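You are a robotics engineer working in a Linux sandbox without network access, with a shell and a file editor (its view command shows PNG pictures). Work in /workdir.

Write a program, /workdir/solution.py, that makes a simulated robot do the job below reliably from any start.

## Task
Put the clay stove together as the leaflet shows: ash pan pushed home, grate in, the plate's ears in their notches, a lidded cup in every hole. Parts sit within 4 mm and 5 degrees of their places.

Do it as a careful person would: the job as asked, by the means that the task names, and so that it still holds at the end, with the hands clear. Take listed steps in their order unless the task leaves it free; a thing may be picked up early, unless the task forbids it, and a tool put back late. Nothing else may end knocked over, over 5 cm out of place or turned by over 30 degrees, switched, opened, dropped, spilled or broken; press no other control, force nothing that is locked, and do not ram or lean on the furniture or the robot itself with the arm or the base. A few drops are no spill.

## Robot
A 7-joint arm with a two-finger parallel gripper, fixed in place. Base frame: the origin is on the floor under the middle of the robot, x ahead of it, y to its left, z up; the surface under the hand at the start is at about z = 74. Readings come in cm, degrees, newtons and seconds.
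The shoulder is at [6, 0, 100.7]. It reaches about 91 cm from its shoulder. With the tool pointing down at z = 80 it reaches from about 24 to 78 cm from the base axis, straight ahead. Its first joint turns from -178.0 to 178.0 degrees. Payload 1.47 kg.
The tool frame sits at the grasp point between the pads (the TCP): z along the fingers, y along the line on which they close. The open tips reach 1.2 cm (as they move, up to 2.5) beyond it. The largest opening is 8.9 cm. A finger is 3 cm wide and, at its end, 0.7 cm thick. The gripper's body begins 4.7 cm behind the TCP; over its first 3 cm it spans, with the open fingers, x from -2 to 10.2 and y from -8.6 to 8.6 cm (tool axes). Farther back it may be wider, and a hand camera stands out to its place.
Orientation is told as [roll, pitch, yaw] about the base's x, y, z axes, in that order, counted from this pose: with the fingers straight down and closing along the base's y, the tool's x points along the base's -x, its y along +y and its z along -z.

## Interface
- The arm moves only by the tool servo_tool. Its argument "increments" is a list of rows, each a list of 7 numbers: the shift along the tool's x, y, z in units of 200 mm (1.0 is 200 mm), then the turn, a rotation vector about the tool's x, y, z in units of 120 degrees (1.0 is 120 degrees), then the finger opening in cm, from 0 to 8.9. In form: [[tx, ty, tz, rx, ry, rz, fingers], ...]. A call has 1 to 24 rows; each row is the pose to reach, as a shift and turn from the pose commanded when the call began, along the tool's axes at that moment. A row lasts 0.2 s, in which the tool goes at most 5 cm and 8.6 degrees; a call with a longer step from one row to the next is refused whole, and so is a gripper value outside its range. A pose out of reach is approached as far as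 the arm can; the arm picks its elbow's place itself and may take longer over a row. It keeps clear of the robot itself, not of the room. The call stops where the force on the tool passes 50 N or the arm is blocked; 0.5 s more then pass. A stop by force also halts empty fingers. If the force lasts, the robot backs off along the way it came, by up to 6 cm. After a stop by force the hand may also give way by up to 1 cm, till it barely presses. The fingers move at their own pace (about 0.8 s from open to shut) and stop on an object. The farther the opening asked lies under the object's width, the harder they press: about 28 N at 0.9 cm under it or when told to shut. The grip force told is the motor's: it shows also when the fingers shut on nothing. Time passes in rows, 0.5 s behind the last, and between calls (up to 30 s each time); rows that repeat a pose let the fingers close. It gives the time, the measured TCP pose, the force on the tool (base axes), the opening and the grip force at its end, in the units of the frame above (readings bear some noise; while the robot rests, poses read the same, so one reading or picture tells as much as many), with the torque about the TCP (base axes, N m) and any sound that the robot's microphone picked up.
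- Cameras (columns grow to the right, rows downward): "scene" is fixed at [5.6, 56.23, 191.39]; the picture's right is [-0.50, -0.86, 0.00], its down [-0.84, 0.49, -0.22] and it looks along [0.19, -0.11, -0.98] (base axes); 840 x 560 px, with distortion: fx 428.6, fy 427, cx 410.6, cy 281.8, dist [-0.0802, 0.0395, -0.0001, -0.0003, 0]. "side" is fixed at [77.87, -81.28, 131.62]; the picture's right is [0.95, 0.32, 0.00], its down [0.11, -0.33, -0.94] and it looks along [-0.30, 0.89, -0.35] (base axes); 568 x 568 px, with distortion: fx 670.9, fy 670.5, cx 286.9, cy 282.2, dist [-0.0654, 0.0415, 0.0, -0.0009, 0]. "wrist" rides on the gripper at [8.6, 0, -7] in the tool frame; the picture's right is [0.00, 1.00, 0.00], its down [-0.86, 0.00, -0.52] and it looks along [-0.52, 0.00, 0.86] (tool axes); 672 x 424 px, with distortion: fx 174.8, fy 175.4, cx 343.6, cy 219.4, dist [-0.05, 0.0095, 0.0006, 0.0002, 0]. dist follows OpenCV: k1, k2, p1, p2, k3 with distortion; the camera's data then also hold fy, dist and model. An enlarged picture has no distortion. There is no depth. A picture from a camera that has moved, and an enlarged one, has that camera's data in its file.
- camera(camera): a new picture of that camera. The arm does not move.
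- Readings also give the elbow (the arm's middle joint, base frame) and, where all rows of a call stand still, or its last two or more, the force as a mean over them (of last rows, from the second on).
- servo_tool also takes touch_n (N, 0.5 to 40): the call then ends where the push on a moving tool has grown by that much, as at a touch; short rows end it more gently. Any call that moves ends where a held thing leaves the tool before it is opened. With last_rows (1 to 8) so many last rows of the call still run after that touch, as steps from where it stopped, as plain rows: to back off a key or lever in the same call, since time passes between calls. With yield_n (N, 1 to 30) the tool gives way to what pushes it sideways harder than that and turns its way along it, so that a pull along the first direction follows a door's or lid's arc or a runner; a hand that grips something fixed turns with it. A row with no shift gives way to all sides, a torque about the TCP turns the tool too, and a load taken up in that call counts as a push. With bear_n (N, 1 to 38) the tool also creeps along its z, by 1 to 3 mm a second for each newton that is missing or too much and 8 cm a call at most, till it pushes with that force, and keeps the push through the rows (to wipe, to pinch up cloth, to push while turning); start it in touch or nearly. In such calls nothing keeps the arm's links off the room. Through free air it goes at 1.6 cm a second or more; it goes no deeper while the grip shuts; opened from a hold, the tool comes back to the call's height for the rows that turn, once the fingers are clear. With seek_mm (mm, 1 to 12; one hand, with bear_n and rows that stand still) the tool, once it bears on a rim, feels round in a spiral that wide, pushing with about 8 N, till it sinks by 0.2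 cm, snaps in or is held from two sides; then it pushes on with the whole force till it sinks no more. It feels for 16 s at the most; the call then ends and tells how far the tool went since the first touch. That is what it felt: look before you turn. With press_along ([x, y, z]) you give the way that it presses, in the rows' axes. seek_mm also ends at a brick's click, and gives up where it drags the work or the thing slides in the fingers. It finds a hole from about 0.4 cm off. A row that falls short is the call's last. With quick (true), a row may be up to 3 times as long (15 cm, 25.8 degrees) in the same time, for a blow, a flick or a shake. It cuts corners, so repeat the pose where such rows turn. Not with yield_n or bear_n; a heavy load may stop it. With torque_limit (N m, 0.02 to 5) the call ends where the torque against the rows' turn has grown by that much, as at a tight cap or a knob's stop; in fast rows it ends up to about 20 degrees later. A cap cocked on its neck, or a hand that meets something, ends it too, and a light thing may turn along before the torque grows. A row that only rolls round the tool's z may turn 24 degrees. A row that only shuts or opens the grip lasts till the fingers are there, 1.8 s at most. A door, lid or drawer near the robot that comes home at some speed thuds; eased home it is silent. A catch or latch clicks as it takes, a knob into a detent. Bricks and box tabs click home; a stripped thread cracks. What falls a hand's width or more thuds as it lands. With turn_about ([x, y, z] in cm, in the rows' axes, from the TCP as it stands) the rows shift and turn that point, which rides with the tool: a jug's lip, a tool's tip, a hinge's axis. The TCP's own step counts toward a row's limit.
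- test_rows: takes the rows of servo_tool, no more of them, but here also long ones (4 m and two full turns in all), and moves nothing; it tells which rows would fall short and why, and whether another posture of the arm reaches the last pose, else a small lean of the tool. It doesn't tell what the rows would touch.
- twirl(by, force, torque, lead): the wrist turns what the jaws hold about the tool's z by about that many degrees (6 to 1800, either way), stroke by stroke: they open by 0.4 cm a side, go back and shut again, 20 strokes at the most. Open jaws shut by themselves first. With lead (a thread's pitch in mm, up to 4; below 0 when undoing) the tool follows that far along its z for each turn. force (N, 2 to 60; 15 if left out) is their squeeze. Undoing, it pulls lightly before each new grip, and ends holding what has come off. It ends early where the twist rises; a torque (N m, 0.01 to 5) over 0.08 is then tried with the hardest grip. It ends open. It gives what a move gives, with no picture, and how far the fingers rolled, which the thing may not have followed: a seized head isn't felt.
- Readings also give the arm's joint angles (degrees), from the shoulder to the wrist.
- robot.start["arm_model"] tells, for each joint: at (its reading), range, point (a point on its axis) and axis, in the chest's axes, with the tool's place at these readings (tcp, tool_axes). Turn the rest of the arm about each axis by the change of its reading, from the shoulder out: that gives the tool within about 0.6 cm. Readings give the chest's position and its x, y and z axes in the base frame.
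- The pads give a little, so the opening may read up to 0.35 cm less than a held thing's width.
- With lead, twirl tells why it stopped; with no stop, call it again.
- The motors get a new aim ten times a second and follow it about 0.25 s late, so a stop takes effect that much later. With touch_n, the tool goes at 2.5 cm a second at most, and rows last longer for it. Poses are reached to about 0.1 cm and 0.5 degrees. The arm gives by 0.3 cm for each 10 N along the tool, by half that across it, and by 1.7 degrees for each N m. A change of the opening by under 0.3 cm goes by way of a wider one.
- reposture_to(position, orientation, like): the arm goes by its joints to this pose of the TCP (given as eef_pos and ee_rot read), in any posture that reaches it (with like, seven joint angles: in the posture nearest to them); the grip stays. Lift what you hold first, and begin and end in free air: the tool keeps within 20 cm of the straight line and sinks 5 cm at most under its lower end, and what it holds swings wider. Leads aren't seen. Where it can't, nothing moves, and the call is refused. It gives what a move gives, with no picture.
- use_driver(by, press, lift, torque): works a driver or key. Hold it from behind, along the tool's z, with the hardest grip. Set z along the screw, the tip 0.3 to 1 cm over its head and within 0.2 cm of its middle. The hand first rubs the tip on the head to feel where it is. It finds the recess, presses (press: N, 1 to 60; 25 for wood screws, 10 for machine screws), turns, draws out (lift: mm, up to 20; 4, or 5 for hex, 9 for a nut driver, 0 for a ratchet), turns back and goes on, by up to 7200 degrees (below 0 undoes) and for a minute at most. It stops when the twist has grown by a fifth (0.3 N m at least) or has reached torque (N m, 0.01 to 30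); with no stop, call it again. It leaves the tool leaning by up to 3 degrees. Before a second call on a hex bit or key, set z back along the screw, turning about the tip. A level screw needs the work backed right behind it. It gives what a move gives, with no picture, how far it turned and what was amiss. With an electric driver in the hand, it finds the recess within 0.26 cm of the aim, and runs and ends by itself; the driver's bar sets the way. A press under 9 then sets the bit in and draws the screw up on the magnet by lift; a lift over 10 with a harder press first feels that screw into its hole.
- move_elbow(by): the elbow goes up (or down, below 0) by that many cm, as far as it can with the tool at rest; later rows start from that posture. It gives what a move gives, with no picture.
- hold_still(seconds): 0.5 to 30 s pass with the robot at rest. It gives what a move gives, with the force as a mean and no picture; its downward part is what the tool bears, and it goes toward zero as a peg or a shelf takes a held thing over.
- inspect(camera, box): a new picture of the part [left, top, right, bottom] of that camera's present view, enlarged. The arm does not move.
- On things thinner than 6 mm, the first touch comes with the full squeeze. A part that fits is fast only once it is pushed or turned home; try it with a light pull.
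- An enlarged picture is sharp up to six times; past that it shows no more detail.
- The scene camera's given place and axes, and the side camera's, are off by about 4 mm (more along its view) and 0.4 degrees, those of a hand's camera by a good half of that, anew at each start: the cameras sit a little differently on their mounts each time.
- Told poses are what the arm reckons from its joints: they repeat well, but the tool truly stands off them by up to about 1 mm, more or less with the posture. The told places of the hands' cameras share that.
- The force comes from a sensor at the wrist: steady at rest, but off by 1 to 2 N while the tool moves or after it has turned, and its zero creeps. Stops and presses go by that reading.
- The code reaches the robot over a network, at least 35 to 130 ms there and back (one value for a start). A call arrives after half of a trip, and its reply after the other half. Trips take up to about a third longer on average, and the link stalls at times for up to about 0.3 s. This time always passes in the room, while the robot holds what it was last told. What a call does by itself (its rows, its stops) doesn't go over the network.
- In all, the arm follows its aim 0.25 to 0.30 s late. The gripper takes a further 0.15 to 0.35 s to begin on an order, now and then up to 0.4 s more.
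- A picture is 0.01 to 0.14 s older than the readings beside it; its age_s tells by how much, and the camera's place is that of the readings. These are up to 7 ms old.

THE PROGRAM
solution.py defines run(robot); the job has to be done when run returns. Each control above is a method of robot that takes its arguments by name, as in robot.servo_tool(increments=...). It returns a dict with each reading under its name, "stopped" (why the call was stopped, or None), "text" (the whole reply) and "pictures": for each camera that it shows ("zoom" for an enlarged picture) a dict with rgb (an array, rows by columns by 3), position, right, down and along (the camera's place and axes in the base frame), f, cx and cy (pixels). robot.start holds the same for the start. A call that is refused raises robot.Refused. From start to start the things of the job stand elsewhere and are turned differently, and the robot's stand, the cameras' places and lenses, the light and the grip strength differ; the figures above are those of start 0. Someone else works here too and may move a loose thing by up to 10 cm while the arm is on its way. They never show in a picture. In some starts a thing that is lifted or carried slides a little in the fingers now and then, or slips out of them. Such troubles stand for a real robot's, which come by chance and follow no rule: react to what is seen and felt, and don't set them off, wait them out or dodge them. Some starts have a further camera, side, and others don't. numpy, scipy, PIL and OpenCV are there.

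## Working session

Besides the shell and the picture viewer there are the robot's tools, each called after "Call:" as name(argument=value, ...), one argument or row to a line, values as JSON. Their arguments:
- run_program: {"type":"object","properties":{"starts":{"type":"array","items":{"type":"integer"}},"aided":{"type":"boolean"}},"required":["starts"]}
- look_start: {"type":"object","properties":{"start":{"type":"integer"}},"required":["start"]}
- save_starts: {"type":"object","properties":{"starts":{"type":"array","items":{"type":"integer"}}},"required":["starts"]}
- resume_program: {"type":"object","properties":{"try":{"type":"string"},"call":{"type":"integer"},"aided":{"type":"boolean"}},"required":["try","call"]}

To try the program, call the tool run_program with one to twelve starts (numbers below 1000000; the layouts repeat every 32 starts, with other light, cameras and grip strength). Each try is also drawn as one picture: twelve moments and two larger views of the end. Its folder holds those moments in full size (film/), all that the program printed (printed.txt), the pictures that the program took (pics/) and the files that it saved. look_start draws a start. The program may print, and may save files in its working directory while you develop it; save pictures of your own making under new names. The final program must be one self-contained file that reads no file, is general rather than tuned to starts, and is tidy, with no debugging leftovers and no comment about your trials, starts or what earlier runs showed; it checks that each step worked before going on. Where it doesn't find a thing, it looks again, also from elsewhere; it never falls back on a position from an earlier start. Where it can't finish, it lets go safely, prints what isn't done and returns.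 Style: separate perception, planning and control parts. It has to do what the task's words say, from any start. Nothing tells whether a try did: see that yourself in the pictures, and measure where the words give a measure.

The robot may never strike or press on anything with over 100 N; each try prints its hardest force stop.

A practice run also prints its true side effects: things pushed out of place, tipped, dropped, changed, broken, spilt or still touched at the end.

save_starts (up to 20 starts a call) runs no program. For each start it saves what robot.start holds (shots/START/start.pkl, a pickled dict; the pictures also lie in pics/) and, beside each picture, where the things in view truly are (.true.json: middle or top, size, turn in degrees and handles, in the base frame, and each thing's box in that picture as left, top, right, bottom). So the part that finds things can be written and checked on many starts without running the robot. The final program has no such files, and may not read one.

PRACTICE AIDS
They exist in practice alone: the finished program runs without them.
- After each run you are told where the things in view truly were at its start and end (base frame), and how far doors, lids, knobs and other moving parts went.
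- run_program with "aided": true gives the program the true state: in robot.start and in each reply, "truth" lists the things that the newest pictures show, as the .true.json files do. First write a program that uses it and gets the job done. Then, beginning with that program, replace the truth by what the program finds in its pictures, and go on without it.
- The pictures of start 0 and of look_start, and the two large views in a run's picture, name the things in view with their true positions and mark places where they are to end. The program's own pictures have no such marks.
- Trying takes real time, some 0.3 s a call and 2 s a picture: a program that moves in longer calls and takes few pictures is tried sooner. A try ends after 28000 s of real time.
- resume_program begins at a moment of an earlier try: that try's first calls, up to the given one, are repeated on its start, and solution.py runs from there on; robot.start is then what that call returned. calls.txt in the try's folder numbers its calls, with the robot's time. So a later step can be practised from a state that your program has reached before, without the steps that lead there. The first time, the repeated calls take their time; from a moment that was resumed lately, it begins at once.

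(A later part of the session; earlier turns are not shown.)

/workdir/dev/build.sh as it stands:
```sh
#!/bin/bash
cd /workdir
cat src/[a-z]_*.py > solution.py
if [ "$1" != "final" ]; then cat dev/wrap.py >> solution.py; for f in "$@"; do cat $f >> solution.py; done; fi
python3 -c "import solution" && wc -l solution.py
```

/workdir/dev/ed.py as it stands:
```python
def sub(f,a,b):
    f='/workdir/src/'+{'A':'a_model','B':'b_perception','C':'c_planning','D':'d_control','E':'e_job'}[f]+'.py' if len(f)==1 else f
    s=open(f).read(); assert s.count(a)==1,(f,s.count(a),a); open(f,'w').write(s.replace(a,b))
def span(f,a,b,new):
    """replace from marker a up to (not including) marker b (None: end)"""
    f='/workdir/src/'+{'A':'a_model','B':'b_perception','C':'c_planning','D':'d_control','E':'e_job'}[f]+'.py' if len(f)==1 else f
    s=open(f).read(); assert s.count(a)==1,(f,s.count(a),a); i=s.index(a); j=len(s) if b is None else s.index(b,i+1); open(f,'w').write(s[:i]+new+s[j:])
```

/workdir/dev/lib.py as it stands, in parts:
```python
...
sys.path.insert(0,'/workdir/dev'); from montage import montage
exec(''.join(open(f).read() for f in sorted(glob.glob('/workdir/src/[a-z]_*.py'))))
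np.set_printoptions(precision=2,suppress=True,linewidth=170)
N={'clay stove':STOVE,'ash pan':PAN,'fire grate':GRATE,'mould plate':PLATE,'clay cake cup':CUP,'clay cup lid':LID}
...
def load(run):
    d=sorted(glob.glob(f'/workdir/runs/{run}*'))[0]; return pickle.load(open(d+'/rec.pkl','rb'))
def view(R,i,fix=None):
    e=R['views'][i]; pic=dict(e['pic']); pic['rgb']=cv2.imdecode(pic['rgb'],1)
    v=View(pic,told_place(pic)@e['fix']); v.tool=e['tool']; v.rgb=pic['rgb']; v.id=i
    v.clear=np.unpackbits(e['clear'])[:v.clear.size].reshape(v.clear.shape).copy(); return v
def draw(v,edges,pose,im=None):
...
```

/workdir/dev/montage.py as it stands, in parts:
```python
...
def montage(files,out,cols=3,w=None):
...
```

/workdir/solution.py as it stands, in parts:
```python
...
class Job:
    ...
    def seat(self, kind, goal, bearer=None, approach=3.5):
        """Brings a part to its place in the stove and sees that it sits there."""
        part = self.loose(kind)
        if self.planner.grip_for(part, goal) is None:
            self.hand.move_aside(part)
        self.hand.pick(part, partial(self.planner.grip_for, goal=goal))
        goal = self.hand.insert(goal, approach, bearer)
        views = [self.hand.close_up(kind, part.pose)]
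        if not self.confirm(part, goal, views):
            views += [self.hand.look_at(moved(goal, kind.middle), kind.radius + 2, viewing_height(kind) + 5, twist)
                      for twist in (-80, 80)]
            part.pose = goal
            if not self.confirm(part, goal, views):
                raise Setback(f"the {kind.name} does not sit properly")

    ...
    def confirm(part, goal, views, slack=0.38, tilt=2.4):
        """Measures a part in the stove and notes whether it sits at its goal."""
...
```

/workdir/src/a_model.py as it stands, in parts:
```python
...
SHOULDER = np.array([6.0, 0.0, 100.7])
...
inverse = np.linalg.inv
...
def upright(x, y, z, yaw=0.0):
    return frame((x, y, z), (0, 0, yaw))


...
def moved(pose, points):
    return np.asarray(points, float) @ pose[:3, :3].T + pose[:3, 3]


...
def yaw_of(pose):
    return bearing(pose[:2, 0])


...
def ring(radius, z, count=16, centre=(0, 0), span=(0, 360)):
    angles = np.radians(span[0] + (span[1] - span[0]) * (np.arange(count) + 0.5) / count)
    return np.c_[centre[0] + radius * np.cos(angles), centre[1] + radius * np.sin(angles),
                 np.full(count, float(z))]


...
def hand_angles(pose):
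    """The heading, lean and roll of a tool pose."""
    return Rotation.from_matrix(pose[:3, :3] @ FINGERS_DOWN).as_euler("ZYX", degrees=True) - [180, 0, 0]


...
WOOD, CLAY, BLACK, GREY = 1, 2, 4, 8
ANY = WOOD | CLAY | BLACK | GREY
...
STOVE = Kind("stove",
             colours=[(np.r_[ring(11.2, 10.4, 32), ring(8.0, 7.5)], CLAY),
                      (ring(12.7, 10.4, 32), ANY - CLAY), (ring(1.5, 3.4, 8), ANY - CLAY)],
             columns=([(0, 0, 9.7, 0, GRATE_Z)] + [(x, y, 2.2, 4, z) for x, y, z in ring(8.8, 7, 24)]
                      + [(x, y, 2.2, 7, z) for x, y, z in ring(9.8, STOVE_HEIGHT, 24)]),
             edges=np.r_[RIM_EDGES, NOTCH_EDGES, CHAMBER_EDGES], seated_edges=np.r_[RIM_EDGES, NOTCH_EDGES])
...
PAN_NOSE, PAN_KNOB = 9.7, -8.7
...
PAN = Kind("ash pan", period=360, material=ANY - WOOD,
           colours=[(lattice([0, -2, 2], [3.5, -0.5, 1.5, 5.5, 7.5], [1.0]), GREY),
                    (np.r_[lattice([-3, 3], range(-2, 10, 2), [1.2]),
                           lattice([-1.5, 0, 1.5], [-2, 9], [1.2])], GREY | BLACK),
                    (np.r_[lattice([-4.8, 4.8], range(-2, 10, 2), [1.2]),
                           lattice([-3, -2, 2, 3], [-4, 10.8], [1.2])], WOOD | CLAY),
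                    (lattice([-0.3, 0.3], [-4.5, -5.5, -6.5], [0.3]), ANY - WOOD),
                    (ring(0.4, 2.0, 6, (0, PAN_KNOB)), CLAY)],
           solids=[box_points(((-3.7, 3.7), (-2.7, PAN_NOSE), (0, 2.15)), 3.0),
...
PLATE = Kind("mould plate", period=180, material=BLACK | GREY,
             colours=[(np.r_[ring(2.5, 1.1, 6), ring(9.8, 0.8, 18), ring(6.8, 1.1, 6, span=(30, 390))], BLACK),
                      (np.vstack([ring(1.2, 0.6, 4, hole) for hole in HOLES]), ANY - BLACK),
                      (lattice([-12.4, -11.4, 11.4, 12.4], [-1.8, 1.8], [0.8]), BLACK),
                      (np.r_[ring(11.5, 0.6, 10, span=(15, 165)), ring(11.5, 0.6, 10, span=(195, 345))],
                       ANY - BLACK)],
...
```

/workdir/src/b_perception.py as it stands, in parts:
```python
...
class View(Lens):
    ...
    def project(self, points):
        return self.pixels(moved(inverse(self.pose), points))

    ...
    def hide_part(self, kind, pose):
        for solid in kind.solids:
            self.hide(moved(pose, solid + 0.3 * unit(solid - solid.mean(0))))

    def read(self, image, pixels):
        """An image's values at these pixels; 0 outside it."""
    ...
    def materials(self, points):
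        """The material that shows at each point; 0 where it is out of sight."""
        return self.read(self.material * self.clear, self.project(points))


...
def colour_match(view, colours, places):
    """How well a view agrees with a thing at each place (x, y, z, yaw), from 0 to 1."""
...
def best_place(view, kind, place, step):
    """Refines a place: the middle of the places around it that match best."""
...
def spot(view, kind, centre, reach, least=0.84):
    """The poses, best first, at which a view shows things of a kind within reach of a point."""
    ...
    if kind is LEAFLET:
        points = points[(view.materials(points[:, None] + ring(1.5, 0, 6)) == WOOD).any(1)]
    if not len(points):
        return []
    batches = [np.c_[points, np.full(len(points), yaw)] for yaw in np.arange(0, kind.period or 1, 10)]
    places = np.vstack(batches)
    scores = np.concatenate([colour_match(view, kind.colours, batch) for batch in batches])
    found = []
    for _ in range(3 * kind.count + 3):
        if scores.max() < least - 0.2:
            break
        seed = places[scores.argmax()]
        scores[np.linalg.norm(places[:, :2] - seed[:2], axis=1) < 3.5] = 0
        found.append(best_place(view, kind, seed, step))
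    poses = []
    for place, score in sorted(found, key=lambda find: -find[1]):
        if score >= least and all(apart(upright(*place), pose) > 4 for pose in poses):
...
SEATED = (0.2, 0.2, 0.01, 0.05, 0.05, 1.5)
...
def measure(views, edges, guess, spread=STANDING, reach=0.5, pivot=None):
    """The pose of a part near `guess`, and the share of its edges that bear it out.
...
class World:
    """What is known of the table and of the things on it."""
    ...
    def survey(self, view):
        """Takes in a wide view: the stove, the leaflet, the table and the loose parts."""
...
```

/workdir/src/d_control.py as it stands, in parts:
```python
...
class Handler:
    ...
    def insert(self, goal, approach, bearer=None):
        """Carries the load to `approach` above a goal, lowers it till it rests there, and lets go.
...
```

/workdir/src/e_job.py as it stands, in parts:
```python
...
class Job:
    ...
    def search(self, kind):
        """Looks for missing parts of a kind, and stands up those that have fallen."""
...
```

```bash
cd /workdir && cat > dev/t_p2.py <<'E'
import sys; sys.path.insert(0,'/workdir/dev')
from lib import *
R=load('034_start222'); v=view(R,7)
PAN.count=3
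ps=spot(v,PAN,np.array([60,10]),85)
im=draw(v,None,None)
for p in ps:
    print(p[:3,3],yaw_of(p),colour_match(v,PAN.colours,np.array([[*p[:3,3],yaw_of(p)]])),[ (int(((v.materials(moved(p,q))&w)>0).sum()),int((v.materials(moved(p,q))>0).sum()),len(q)) for q,w in PAN.colours])
    for q in v.project(moved(p,PAN.edges['point'])): cv2.circle(im,tuple(int(round(x)) for x in q),0,(0,255,0),-1)
col=np.zeros((9,3),np.uint8); col[WOOD]=(120,200,220); col[CLAY]=(40,60,220); col[BLACK]=(20,20,20); col[GREY]=(200,200,200); col[0]=(100,0,0)
cv2.imwrite('/workdir/view/m.jpg',np.hstack([im,col[v.material*v.clear]]))
E
python3 dev/t_p2.py
cat > dev/t_conf.py <<'E'
import re,glob,sys,numpy as np
pat=re.compile(r'measure pic ([\d ]+) (grate|mould plate|cup|lid) \[(.*?)\] .*tilt ([\d.]+) share ([\d.]+) moved .* err \[(.*?)\] dyaw \S+ true tilt (\S+)')
rows=[]
for f in sorted(glob.glob('runs/0[23][0-9]_start*/log.txt')):
    if f[5:8] in('027','028','030','031'): continue
    L=open(f).read().split('\n'); state=None
    for l in L:
        if '> insert' in l: state='ins'
        elif '> ' in l[:30] : state=None
        elif state=='ins' and re.search(r'\. servo 1 ',l): state='rel'
        m=pat.search(l)
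        if m and state=='rel': rows.append((m[2],len(m[1].split()),float(m[4]),float(m[5]),float(m[7]),f[5:-8],m[1],float(m[3].split()[2])))
for k in('grate','mould plate','cup','lid'):
  for n in (1,3):
    r=[x for x in rows if x[0]==k and x[1]==n]
    if not r: continue
    g=np.array([x[2] for x in r if x[4]<=1])
    print(k,n,'good',len(g),np.percentile(g,[50,90,99,100]) if len(g) else '', 'bad',[(x[2],x[3],x[4],x[7]) for x in r if x[4]>1])
E
python3 dev/t_conf.py
```

```text
[44.29 57.73 74.  ] 1.2000000000000004 [1.] [(15, 15, 15), (18, 18, 18), (20, 20, 20), (6, 6, 6), (6, 6, 6)]
[ 69.77 -27.33  74.  ] -158.79999999999998 [0.89] [(15, 15, 15), (16, 18, 18), (11, 20, 20), (6, 6, 6), (6, 6, 6)]
[ 30.6  -14.13  74.  ] 91.15454545454547 [0.84] [(15, 15, 15), (18, 18, 18), (4, 20, 20), (6, 6, 6), (6, 6, 6)]
grate 1 good 81 [0.3  1.   1.72 2.2 ] bad []
mould plate 1 good 109 [0.2 0.4 0.5 0.6] bad []
cup 1 good 535 [0.5   1.3   2.932 6.4  ] bad [(3.3, 1.0, 4.0, 84.07), (3.5, 1.0, 4.0, 84.06), (3.2, 0.59, 4.0, 84.05)]
cup 3 good 7 [1.9   2.78  2.888 2.9  ] bad [(3.6, 0.83, 4.0, 84.13)]
lid 1 good 498 [ 1.1    1.8   10.403 11.1  ] bad []
lid 3 good 5 [1.7  2.6  2.78 2.8 ] bad []
```

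View /workdir/view/m.jpg

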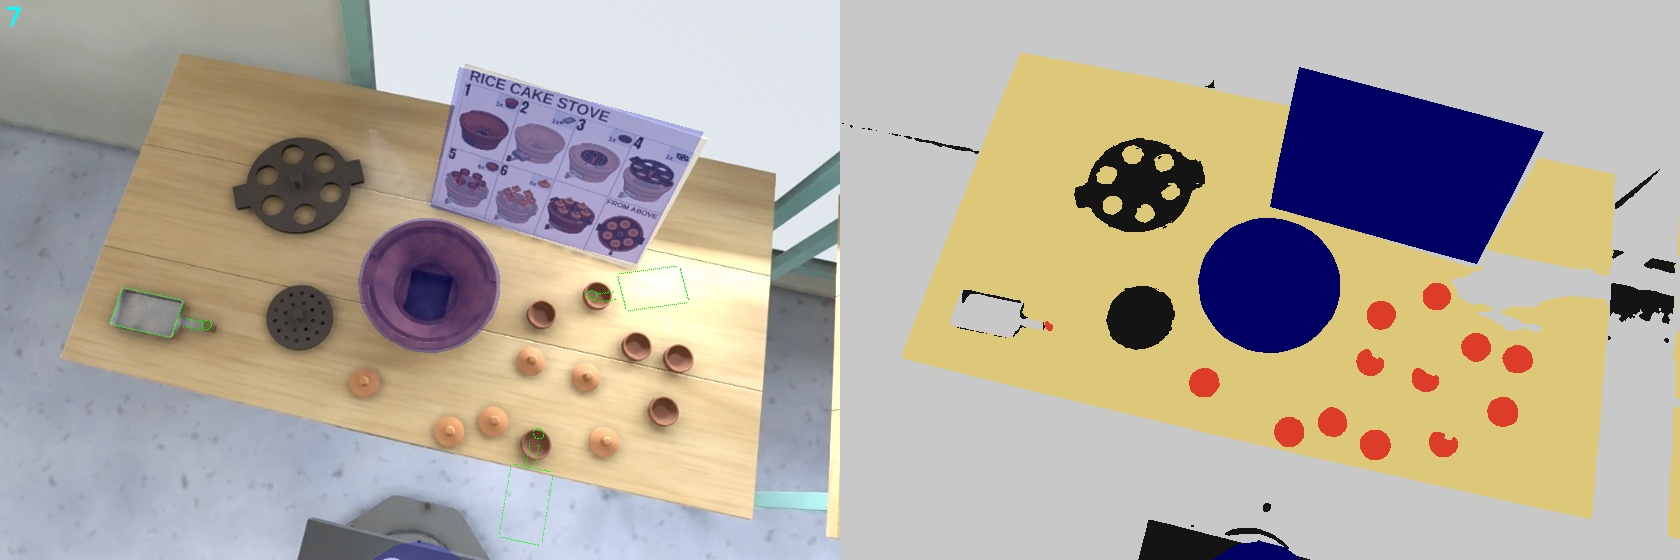

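```bash
cd /workdir && cat dev/t_w.py; ls shots | wc -l; cat > dev/t_sv.py <<'E'
import sys; sys.path.insert(0,'/workdir/dev')
from lib import *
import re
# first survey picture of every logged run against the start's truth
out=[]
for d in sorted(glob.glob('/workdir/runs/0[23]*_start*/rec.pkl')):
    run=d.split('/')[-2]
    if run[:3] in('027','028','030','031'): continue
    R=pickle.load(open(d,'rb'))
    L=open(d[:-7]+'log.txt').read(); m=re.search(r'world pic (\d+)',L)
    if not m or not R['rec'] or not R['rec'][0]['truth']: continue
    i=int(m[1]); out.append(dict(run=run,id=i,R=dict(views={i:R['views'][i]}),truth=R['rec'][0]['truth']))
pickle.dump(out,open('/workdir/dev/surv.pkl','wb')); print(len(out),[len(o['truth']) for o in out])
E
python3 dev/t_sv.py
```

```text
exec(open('/workdir/dev/lib.py').read().split("if __name__")[0])
import re
def world_at(run,i):
    R=load(run); T=[r for r in R['rec'] if r['id']>=i][0]['truth']
    d=sorted(glob.glob(f'/workdir/runs/{run}*'))[0]; m=re.search(r'leaflet \[(.*?)\] (\S+)',open(d+'/log.txt').read())
    w=World(SHOULDER[:2]); o=[o for o in T if o['name']=='clay stove'][0]; w.stove=upright(*o['centre'][:2],74,o['yaw'])
    w.table=pickle.load(open('/workdir/dev/leaf.pkl','rb'))[int(d.split('start')[1])%32][1]; w.leaflet=upright(*map(float,m[1].split()),74,float(m[2]))
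    for o in T:
        k=N[o['name']]
        if k is not STOVE: w.parts.append(Part(k,upright(*o['centre'][:2],o['foot_top_z'][0],o['yaw']),seated=o['foot_top_z'][0]>74.3,astray=o['tilt']>5))
    return w,Planner(w),R
def near(w,x,y): return min(w.parts,key=lambda p:np.hypot(p.pose[0,3]-x,p.pose[1,3]-y))
76
81 [16, 16, 16, 16, 16, 16, 16, 16, 16, 16, 16, 16, 16, 16, 16, 16, 16, 16, 16, 16, 16, 16, 16, 16, 16, 16, 16, 16, 16, 16, 16, 16, 16, 16, 16, 16, 16, 16, 16, 16, 16, 16, 16, 16, 16, 16, 16, 16, 16, 16, 16, 16, 16, 16, 16, 16, 16, 16, 16, 16, 16, 16, 16, 16, 16, 16, 16, 16, 16, 16, 16, 16, 16, 16, 16, 16, 16, 16, 16, 16, 16]
```

```bash
cd /workdir && ls shots/3 shots/3/pics; cat > dev/t_sv2.py <<'E'
import sys,glob,pickle
src=''.join(open(f).read() for f in sorted(glob.glob('/workdir/src/[a-z]_*.py')))
lib=open('/workdir/dev/lib.py').read().split("if __name__")[0]
exec(lib)
mode=sys.argv[1]
if 's' in mode: src=src.replace('range(3 * kind.count + 3)','range(20)')
if 'k' in mode: src=src.replace('''(ring(0.4, 2.0, 6, (0, PAN_KNOB)), CLAY)]''','''(ring(0.4, 2.0, 6, (0, PAN_KNOB)), CLAY), (ring(2.2, 1.8, 8, (0, PAN_KNOB)), ANY - CLAY)]''')
exec(src); exec(lib.split('np.set_printoptions')[1].split('\n',1)[1])
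D=pickle.load(open('/workdir/dev/surv.pkl','rb'))
def cases():
    for d in D:
        v=view(d['R'],d['id']); v.clear[:]=1; yield d['run'],v,d['truth']
t=time.process_time(); n=0
for name,v,T in cases():
    w=World(SHOULDER[:2]); w.survey(v); n+=1
    def mid(p): return moved(p.pose,(0,0.05,0))[:2] if p.kind is PAN else p.pose[:2,3]
    ok=lambda p,o: N[o['name']] is p.kind and np.linalg.norm(mid(p)-o['centre'][:2])<3.5
    false=[(p.kind.name,mid(p)) for p in w.parts if not any(ok(p,o) for o in T)]
    miss=[(o['name'],o['centre']) for o in T if o['name']!='clay stove' and not any(ok(p,o) for p in w.parts)]
    if false or miss or w.leaflet is None: print(name,'false',false,'miss',miss,'leaflet' if w.leaflet is None else '')
print(mode,'cpu each',(time.process_time()-t)/n)
E
(python3 dev/t_sv2.py 0 > /tmp/a.txt & python3 dev/t_sv2.py s > /tmp/b.txt; wait); cat /tmp/a.txt /tmp/b.txt | cut -c1-220
```

```text
shots/3:
pics
start.pkl

shots/3/pics:
000_scene.json
000_scene.png
000_scene.true.json
000_side.json
000_side.png
000_side.true.json
000_wrist.json
000_wrist.png
000_wrist.true.json
021_start16 false [] miss [('ash pan', [38.2, 64.5, 75.6])] 
024_start104 false [] miss [('ash pan', [70.2, 7.5, 75.6])] 
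024_start124 false [] miss [('ash pan', [30.1, 39.4, 75.6])] 
026_start137 false [] miss [('ash pan', [35.7, 43.6, 76.2]), ('fire grate', [39.7, 47.5, 80.7]), ('mould plate', [39.7, 47.3, 85.9]), ('clay cake cup', [46.2, 45.4, 85.1]), ('clay cake cup', [44.5, 52.0, 85.1]), ('clay c
029_start143 false [] miss [('ash pan', [-1.1, 60.7, 75.6]), ('fire grate', [12.1, 47.5, 75.7]), ('clay cup lid', [19.4, 37.2, 75.7])] 
032_start196 false [] miss [('fire grate', [8.6, 49.0, 75.7]), ('clay cup lid', [14.9, 35.5, 75.7])] 
032_start201 false [] miss [('fire grate', [12.6, 50.1, 75.7]), ('clay cup lid', [62.5, 8.3, 75.7])] 
033_start207 false [] miss [('fire grate', [12.1, 47.5, 75.7]), ('clay cup lid', [19.4, 37.2, 75.7])] 
033_start210 false [] miss [('ash pan', [4.1, 64.4, 75.6])] 
034_start217 false [] miss [('ash pan', [30.2, 58.9, 75.6])] 
034_start222 false [('ash pan', array([ 70.72, -26.61]))] miss [('ash pan', [45.0, 57.2, 75.6])] 
0 cpu each 3.177774635469136
021_start16 false [] miss [('ash pan', [38.2, 64.5, 75.6])] 
024_start104 false [] miss [('ash pan', [70.2, 7.5, 75.6])] 
024_start124 false [] miss [('ash pan', [30.1, 39.4, 75.6])] 
026_start137 false [] miss [('ash pan', [35.7, 43.6, 76.2]), ('fire grate', [39.7, 47.5, 80.7]), ('mould plate', [39.7, 47.3, 85.9]), ('clay cake cup', [46.2, 45.4, 85.1]), ('clay cake cup', [44.5, 52.0, 85.1]), ('clay c
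029_start143 false [] miss [('ash pan', [-1.1, 60.7, 75.6]), ('fire grate', [12.1, 47.5, 75.7]), ('clay cup lid', [19.4, 37.2, 75.7])] 
032_start196 false [] miss [('fire grate', [8.6, 49.0, 75.7]), ('clay cup lid', [14.9, 35.5, 75.7])] 
032_start201 false [] miss [('fire grate', [12.6, 50.1, 75.7]), ('clay cup lid', [62.5, 8.3, 75.7])] 
033_start207 false [] miss [('fire grate', [12.1, 47.5, 75.7]), ('clay cup lid', [19.4, 37.2, 75.7])] 
033_start210 false [] miss [('ash pan', [4.1, 64.4, 75.6])] 
034_start217 false [] miss [('ash pan', [30.2, 58.9, 75.6])] 
s cpu each 3.638063062481481
```

```bash
cd /workdir && python3 - <<'E'
import sys; sys.path.insert(0,'/workdir/dev')
from ed import *
sub('B','for _ in range(3 * kind.count + 3):','for _ in range(21):')
E
cat > dev/t_sv3.py <<'E'
import sys; sys.path.insert(0,'/workdir/dev')
from lib import *
D=pickle.load(open('/workdir/dev/surv.pkl','rb')); ims=[]
col=np.zeros((9,3),np.uint8); col[WOOD]=(120,200,220); col[CLAY]=(40,60,220); col[BLACK]=(20,20,20); col[GREY]=(200,200,200); col[0]=(100,0,0)
for d in D:
    if d['run'] in '021_start16 024_start104 024_start124 033_start210 034_start217'.split():
        v=view(d['R'],d['id']); o=[o for o in d['truth'] if o['name']=='ash pan'][0]
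        x,y=v.project(np.array(o['centre'])).astype(int); sl=np.s_[max(y-60,0):max(y-60,0)+120,max(x-60,0):max(x-60,0)+120]
        pl,s=best_place(v,PAN,np.array([*o['centre'][:2],74,o['yaw']]),1.5); p=upright(*pl)
        print(d['run'],s,[ (int(((v.materials(moved(p,q))&w)>0).sum()),int((v.materials(moved(p,q))>0).sum()),len(q)) for q,w in PAN.colours])
        ims.append(np.vstack([cv2.resize(a,(270,270)) for a in (v.rgb[sl][...,::-1],col[(v.material*v.clear)[sl]])]))
cv2.imwrite('/workdir/view/m.jpg',np.hstack(ims))
E
python3 dev/t_sv3.py
```

```text
021_start16 0.8 [(15, 15, 15), (18, 18, 18), (20, 20, 20), (6, 6, 6), (0, 6, 6)]
024_start104 0.8666666666666666 [(15, 15, 15), (18, 18, 18), (20, 20, 20), (6, 6, 6), (0, 6, 6)]
024_start124 0.8 [(15, 15, 15), (18, 18, 18), (20, 20, 20), (6, 6, 6), (0, 6, 6)]
033_start210 0.0 [(0, 0, 15), (0, 0, 18), (0, 0, 20), (0, 0, 6), (0, 0, 6)]
034_start217 0.8 [(15, 15, 15), (18, 18, 18), (20, 20, 20), (6, 6, 6), (0, 6, 6)]
```

View /workdir/view/m.jpg

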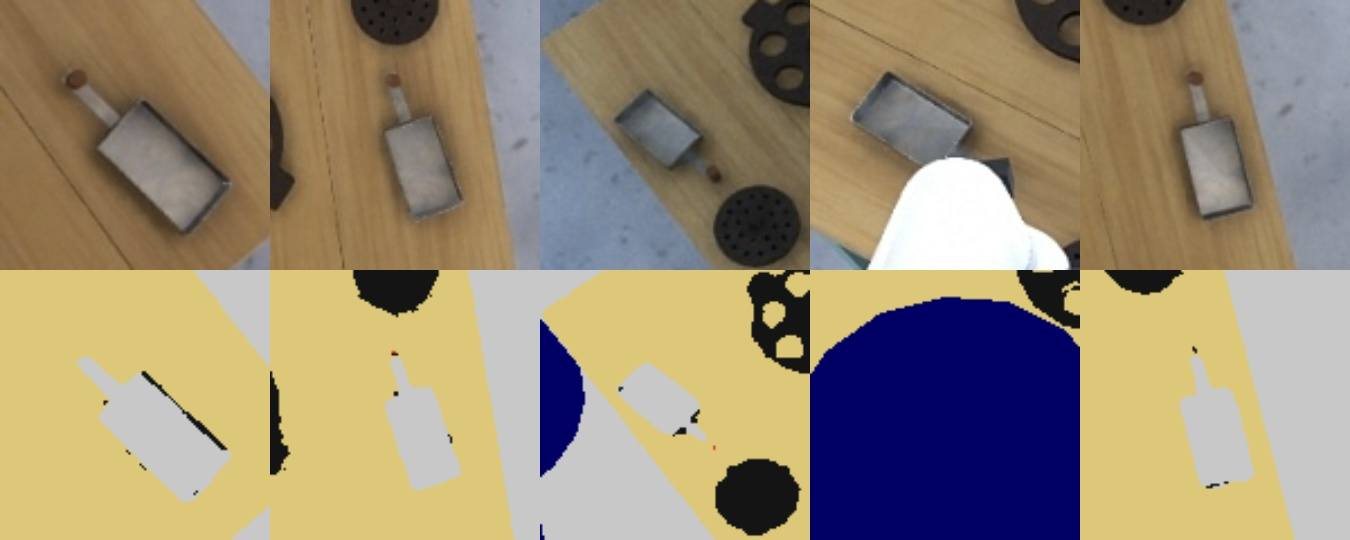

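```bash
cd /workdir && cat > dev/t_pc.py <<'E'
import sys; sys.path.insert(0,'/workdir/dev')
from lib import *
out=[]
for d in sorted(glob.glob('/workdir/runs/0[23]*_start*/rec.pkl')):
    run=d.split('/')[-2]
    if run[:3] not in('021','022','024','032','033','034'): continue
    R=pickle.load(open(d,'rb'))
    st=[r for r in R['rec'] if r['kind']=='stove' and 'args' not in r][0]['pose']
    hs=[r for r in R['rec'] if r['kind']=='mould plate' and len(r.get('args',()))==3]
    if not hs: continue
    h=max([r for r in hs if r['id']==hs[-1]['id']],key=lambda r:r['share'])
    c=[r for r in R['rec'] if r['kind']=='mould plate' and r['id']>h['id']][0]
    out.append(dict(run=run,stove=st,h=h,c=c,R=dict(views={r['id']:R['views'][r['id']] for r in(h,c)}),end=R['rec'][-1]['truth']))
pickle.dump(out,open('/workdir/dev/pc.pkl','wb')); print(len(out))
E
python3 dev/t_pc.py; cat > dev/t_pc2.py <<'E'
import sys; sys.path.insert(0,'/workdir/dev')
from lib import *
D=pickle.load(open('/workdir/dev/pc.pkl','rb')); A=[];ims=[]
def tr(T,n): return np.array([o for o in T if o['name']==n][0]['centre'][:2])
for d in D:
    row=[]
    for r in (d['h'],d['c']):
        v=view(d['R'],r['id']); v.hide_part(PLATE,r['pose'])
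        p,s=measure([v],STOVE.seated_edges,d['stove'],SEATED,0.4)
        true=tr(r['truth'],'mould plate')-tr(r['truth'],'clay stove'); mid=moved(r['pose'],(0,0,2.2))[:2]
        Rz=inverse(upright(0,0,0,hand_angles(v.tool)[0]))[:2,:2]
        row+=[*Rz@(mid-d['stove'][:2,3]-true),*Rz@(mid-p[:2,3]-true),s]
        if r is d['h']:
            corr=Rz@(p[:2,3]-d['stove'][:2,3])
            if len(ims)<4: ims.append(draw(v,STOVE.seated_edges,p))
    row+=[*Rz@true,*(Rz@true+corr),*Rz@(tr(d['end'],'mould plate')-tr(d['end'],'clay stove'))]
    A.append(row)
A=np.array(A)
print('held: calib xy, same-picture xy, share | placed: calib xy, same xy, share | true after release xy | with corr | at end')
print('mean',A.mean(0).round(3).tolist()); print('std ',A.std(0).round(3).tolist())
montage(ims,'/workdir/view/m.jpg',2,672)
E
python3 dev/t_pc2.py
```

```text
59
held: calib xy, same-picture xy, share | placed: calib xy, same xy, share | true after release xy | with corr | at end
mean [0.027, 0.004, 0.03, 0.002, 0.104, 0.002, 0.006, 0.035, -0.006, 0.87, 0.01, -0.008, 0.007, -0.005, 0.022, -0.007]
std  [0.05, 0.053, 0.054, 0.054, 0.243, 0.051, 0.052, 0.058, 0.043, 0.075, 0.071, 0.066, 0.073, 0.067, 0.073, 0.078]
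```

```bash
cd /workdir && python3 - <<'E'
import sys; sys.path.insert(0,'/workdir/dev')
from ed import *
sub('E','''            if not self.confirm(part, goal, views):
                raise''','''            if not self.confirm(part, goal, views, tilt=3.0):
                raise''')
E
dev/build.sh final; tail -5 solution.py; grep -nE "open\(|pickle|truth|DEV|print\(" solution.py; awk 'length>120' solution.py | wc -l; python3 -m pyflakes solution.py 2>&1 | head; md5sum solution.py; ls runs/034_start223; head -c 600 runs/034_start223/printed.txt
```

```text
1798 solution.py
        print("Not done: " + ", ".join(name for name, _ in steps) if steps else "The stove is put together.")


def run(robot):
    Job(robot).run()
1784:                print(f"{name}: {setback}")
1794:        print("Not done: " + ", ".join(name for name, _ in steps) if steps else "The stove is put together.")
0
python3.13: No module named pyflakes
068e4fd71983290a1d93f7b54ace4c93  solution.py
calls.txt
film
film.png
log.txt
pics
printed.txt
rec.pkl
solution.py
The stove is put together.
```

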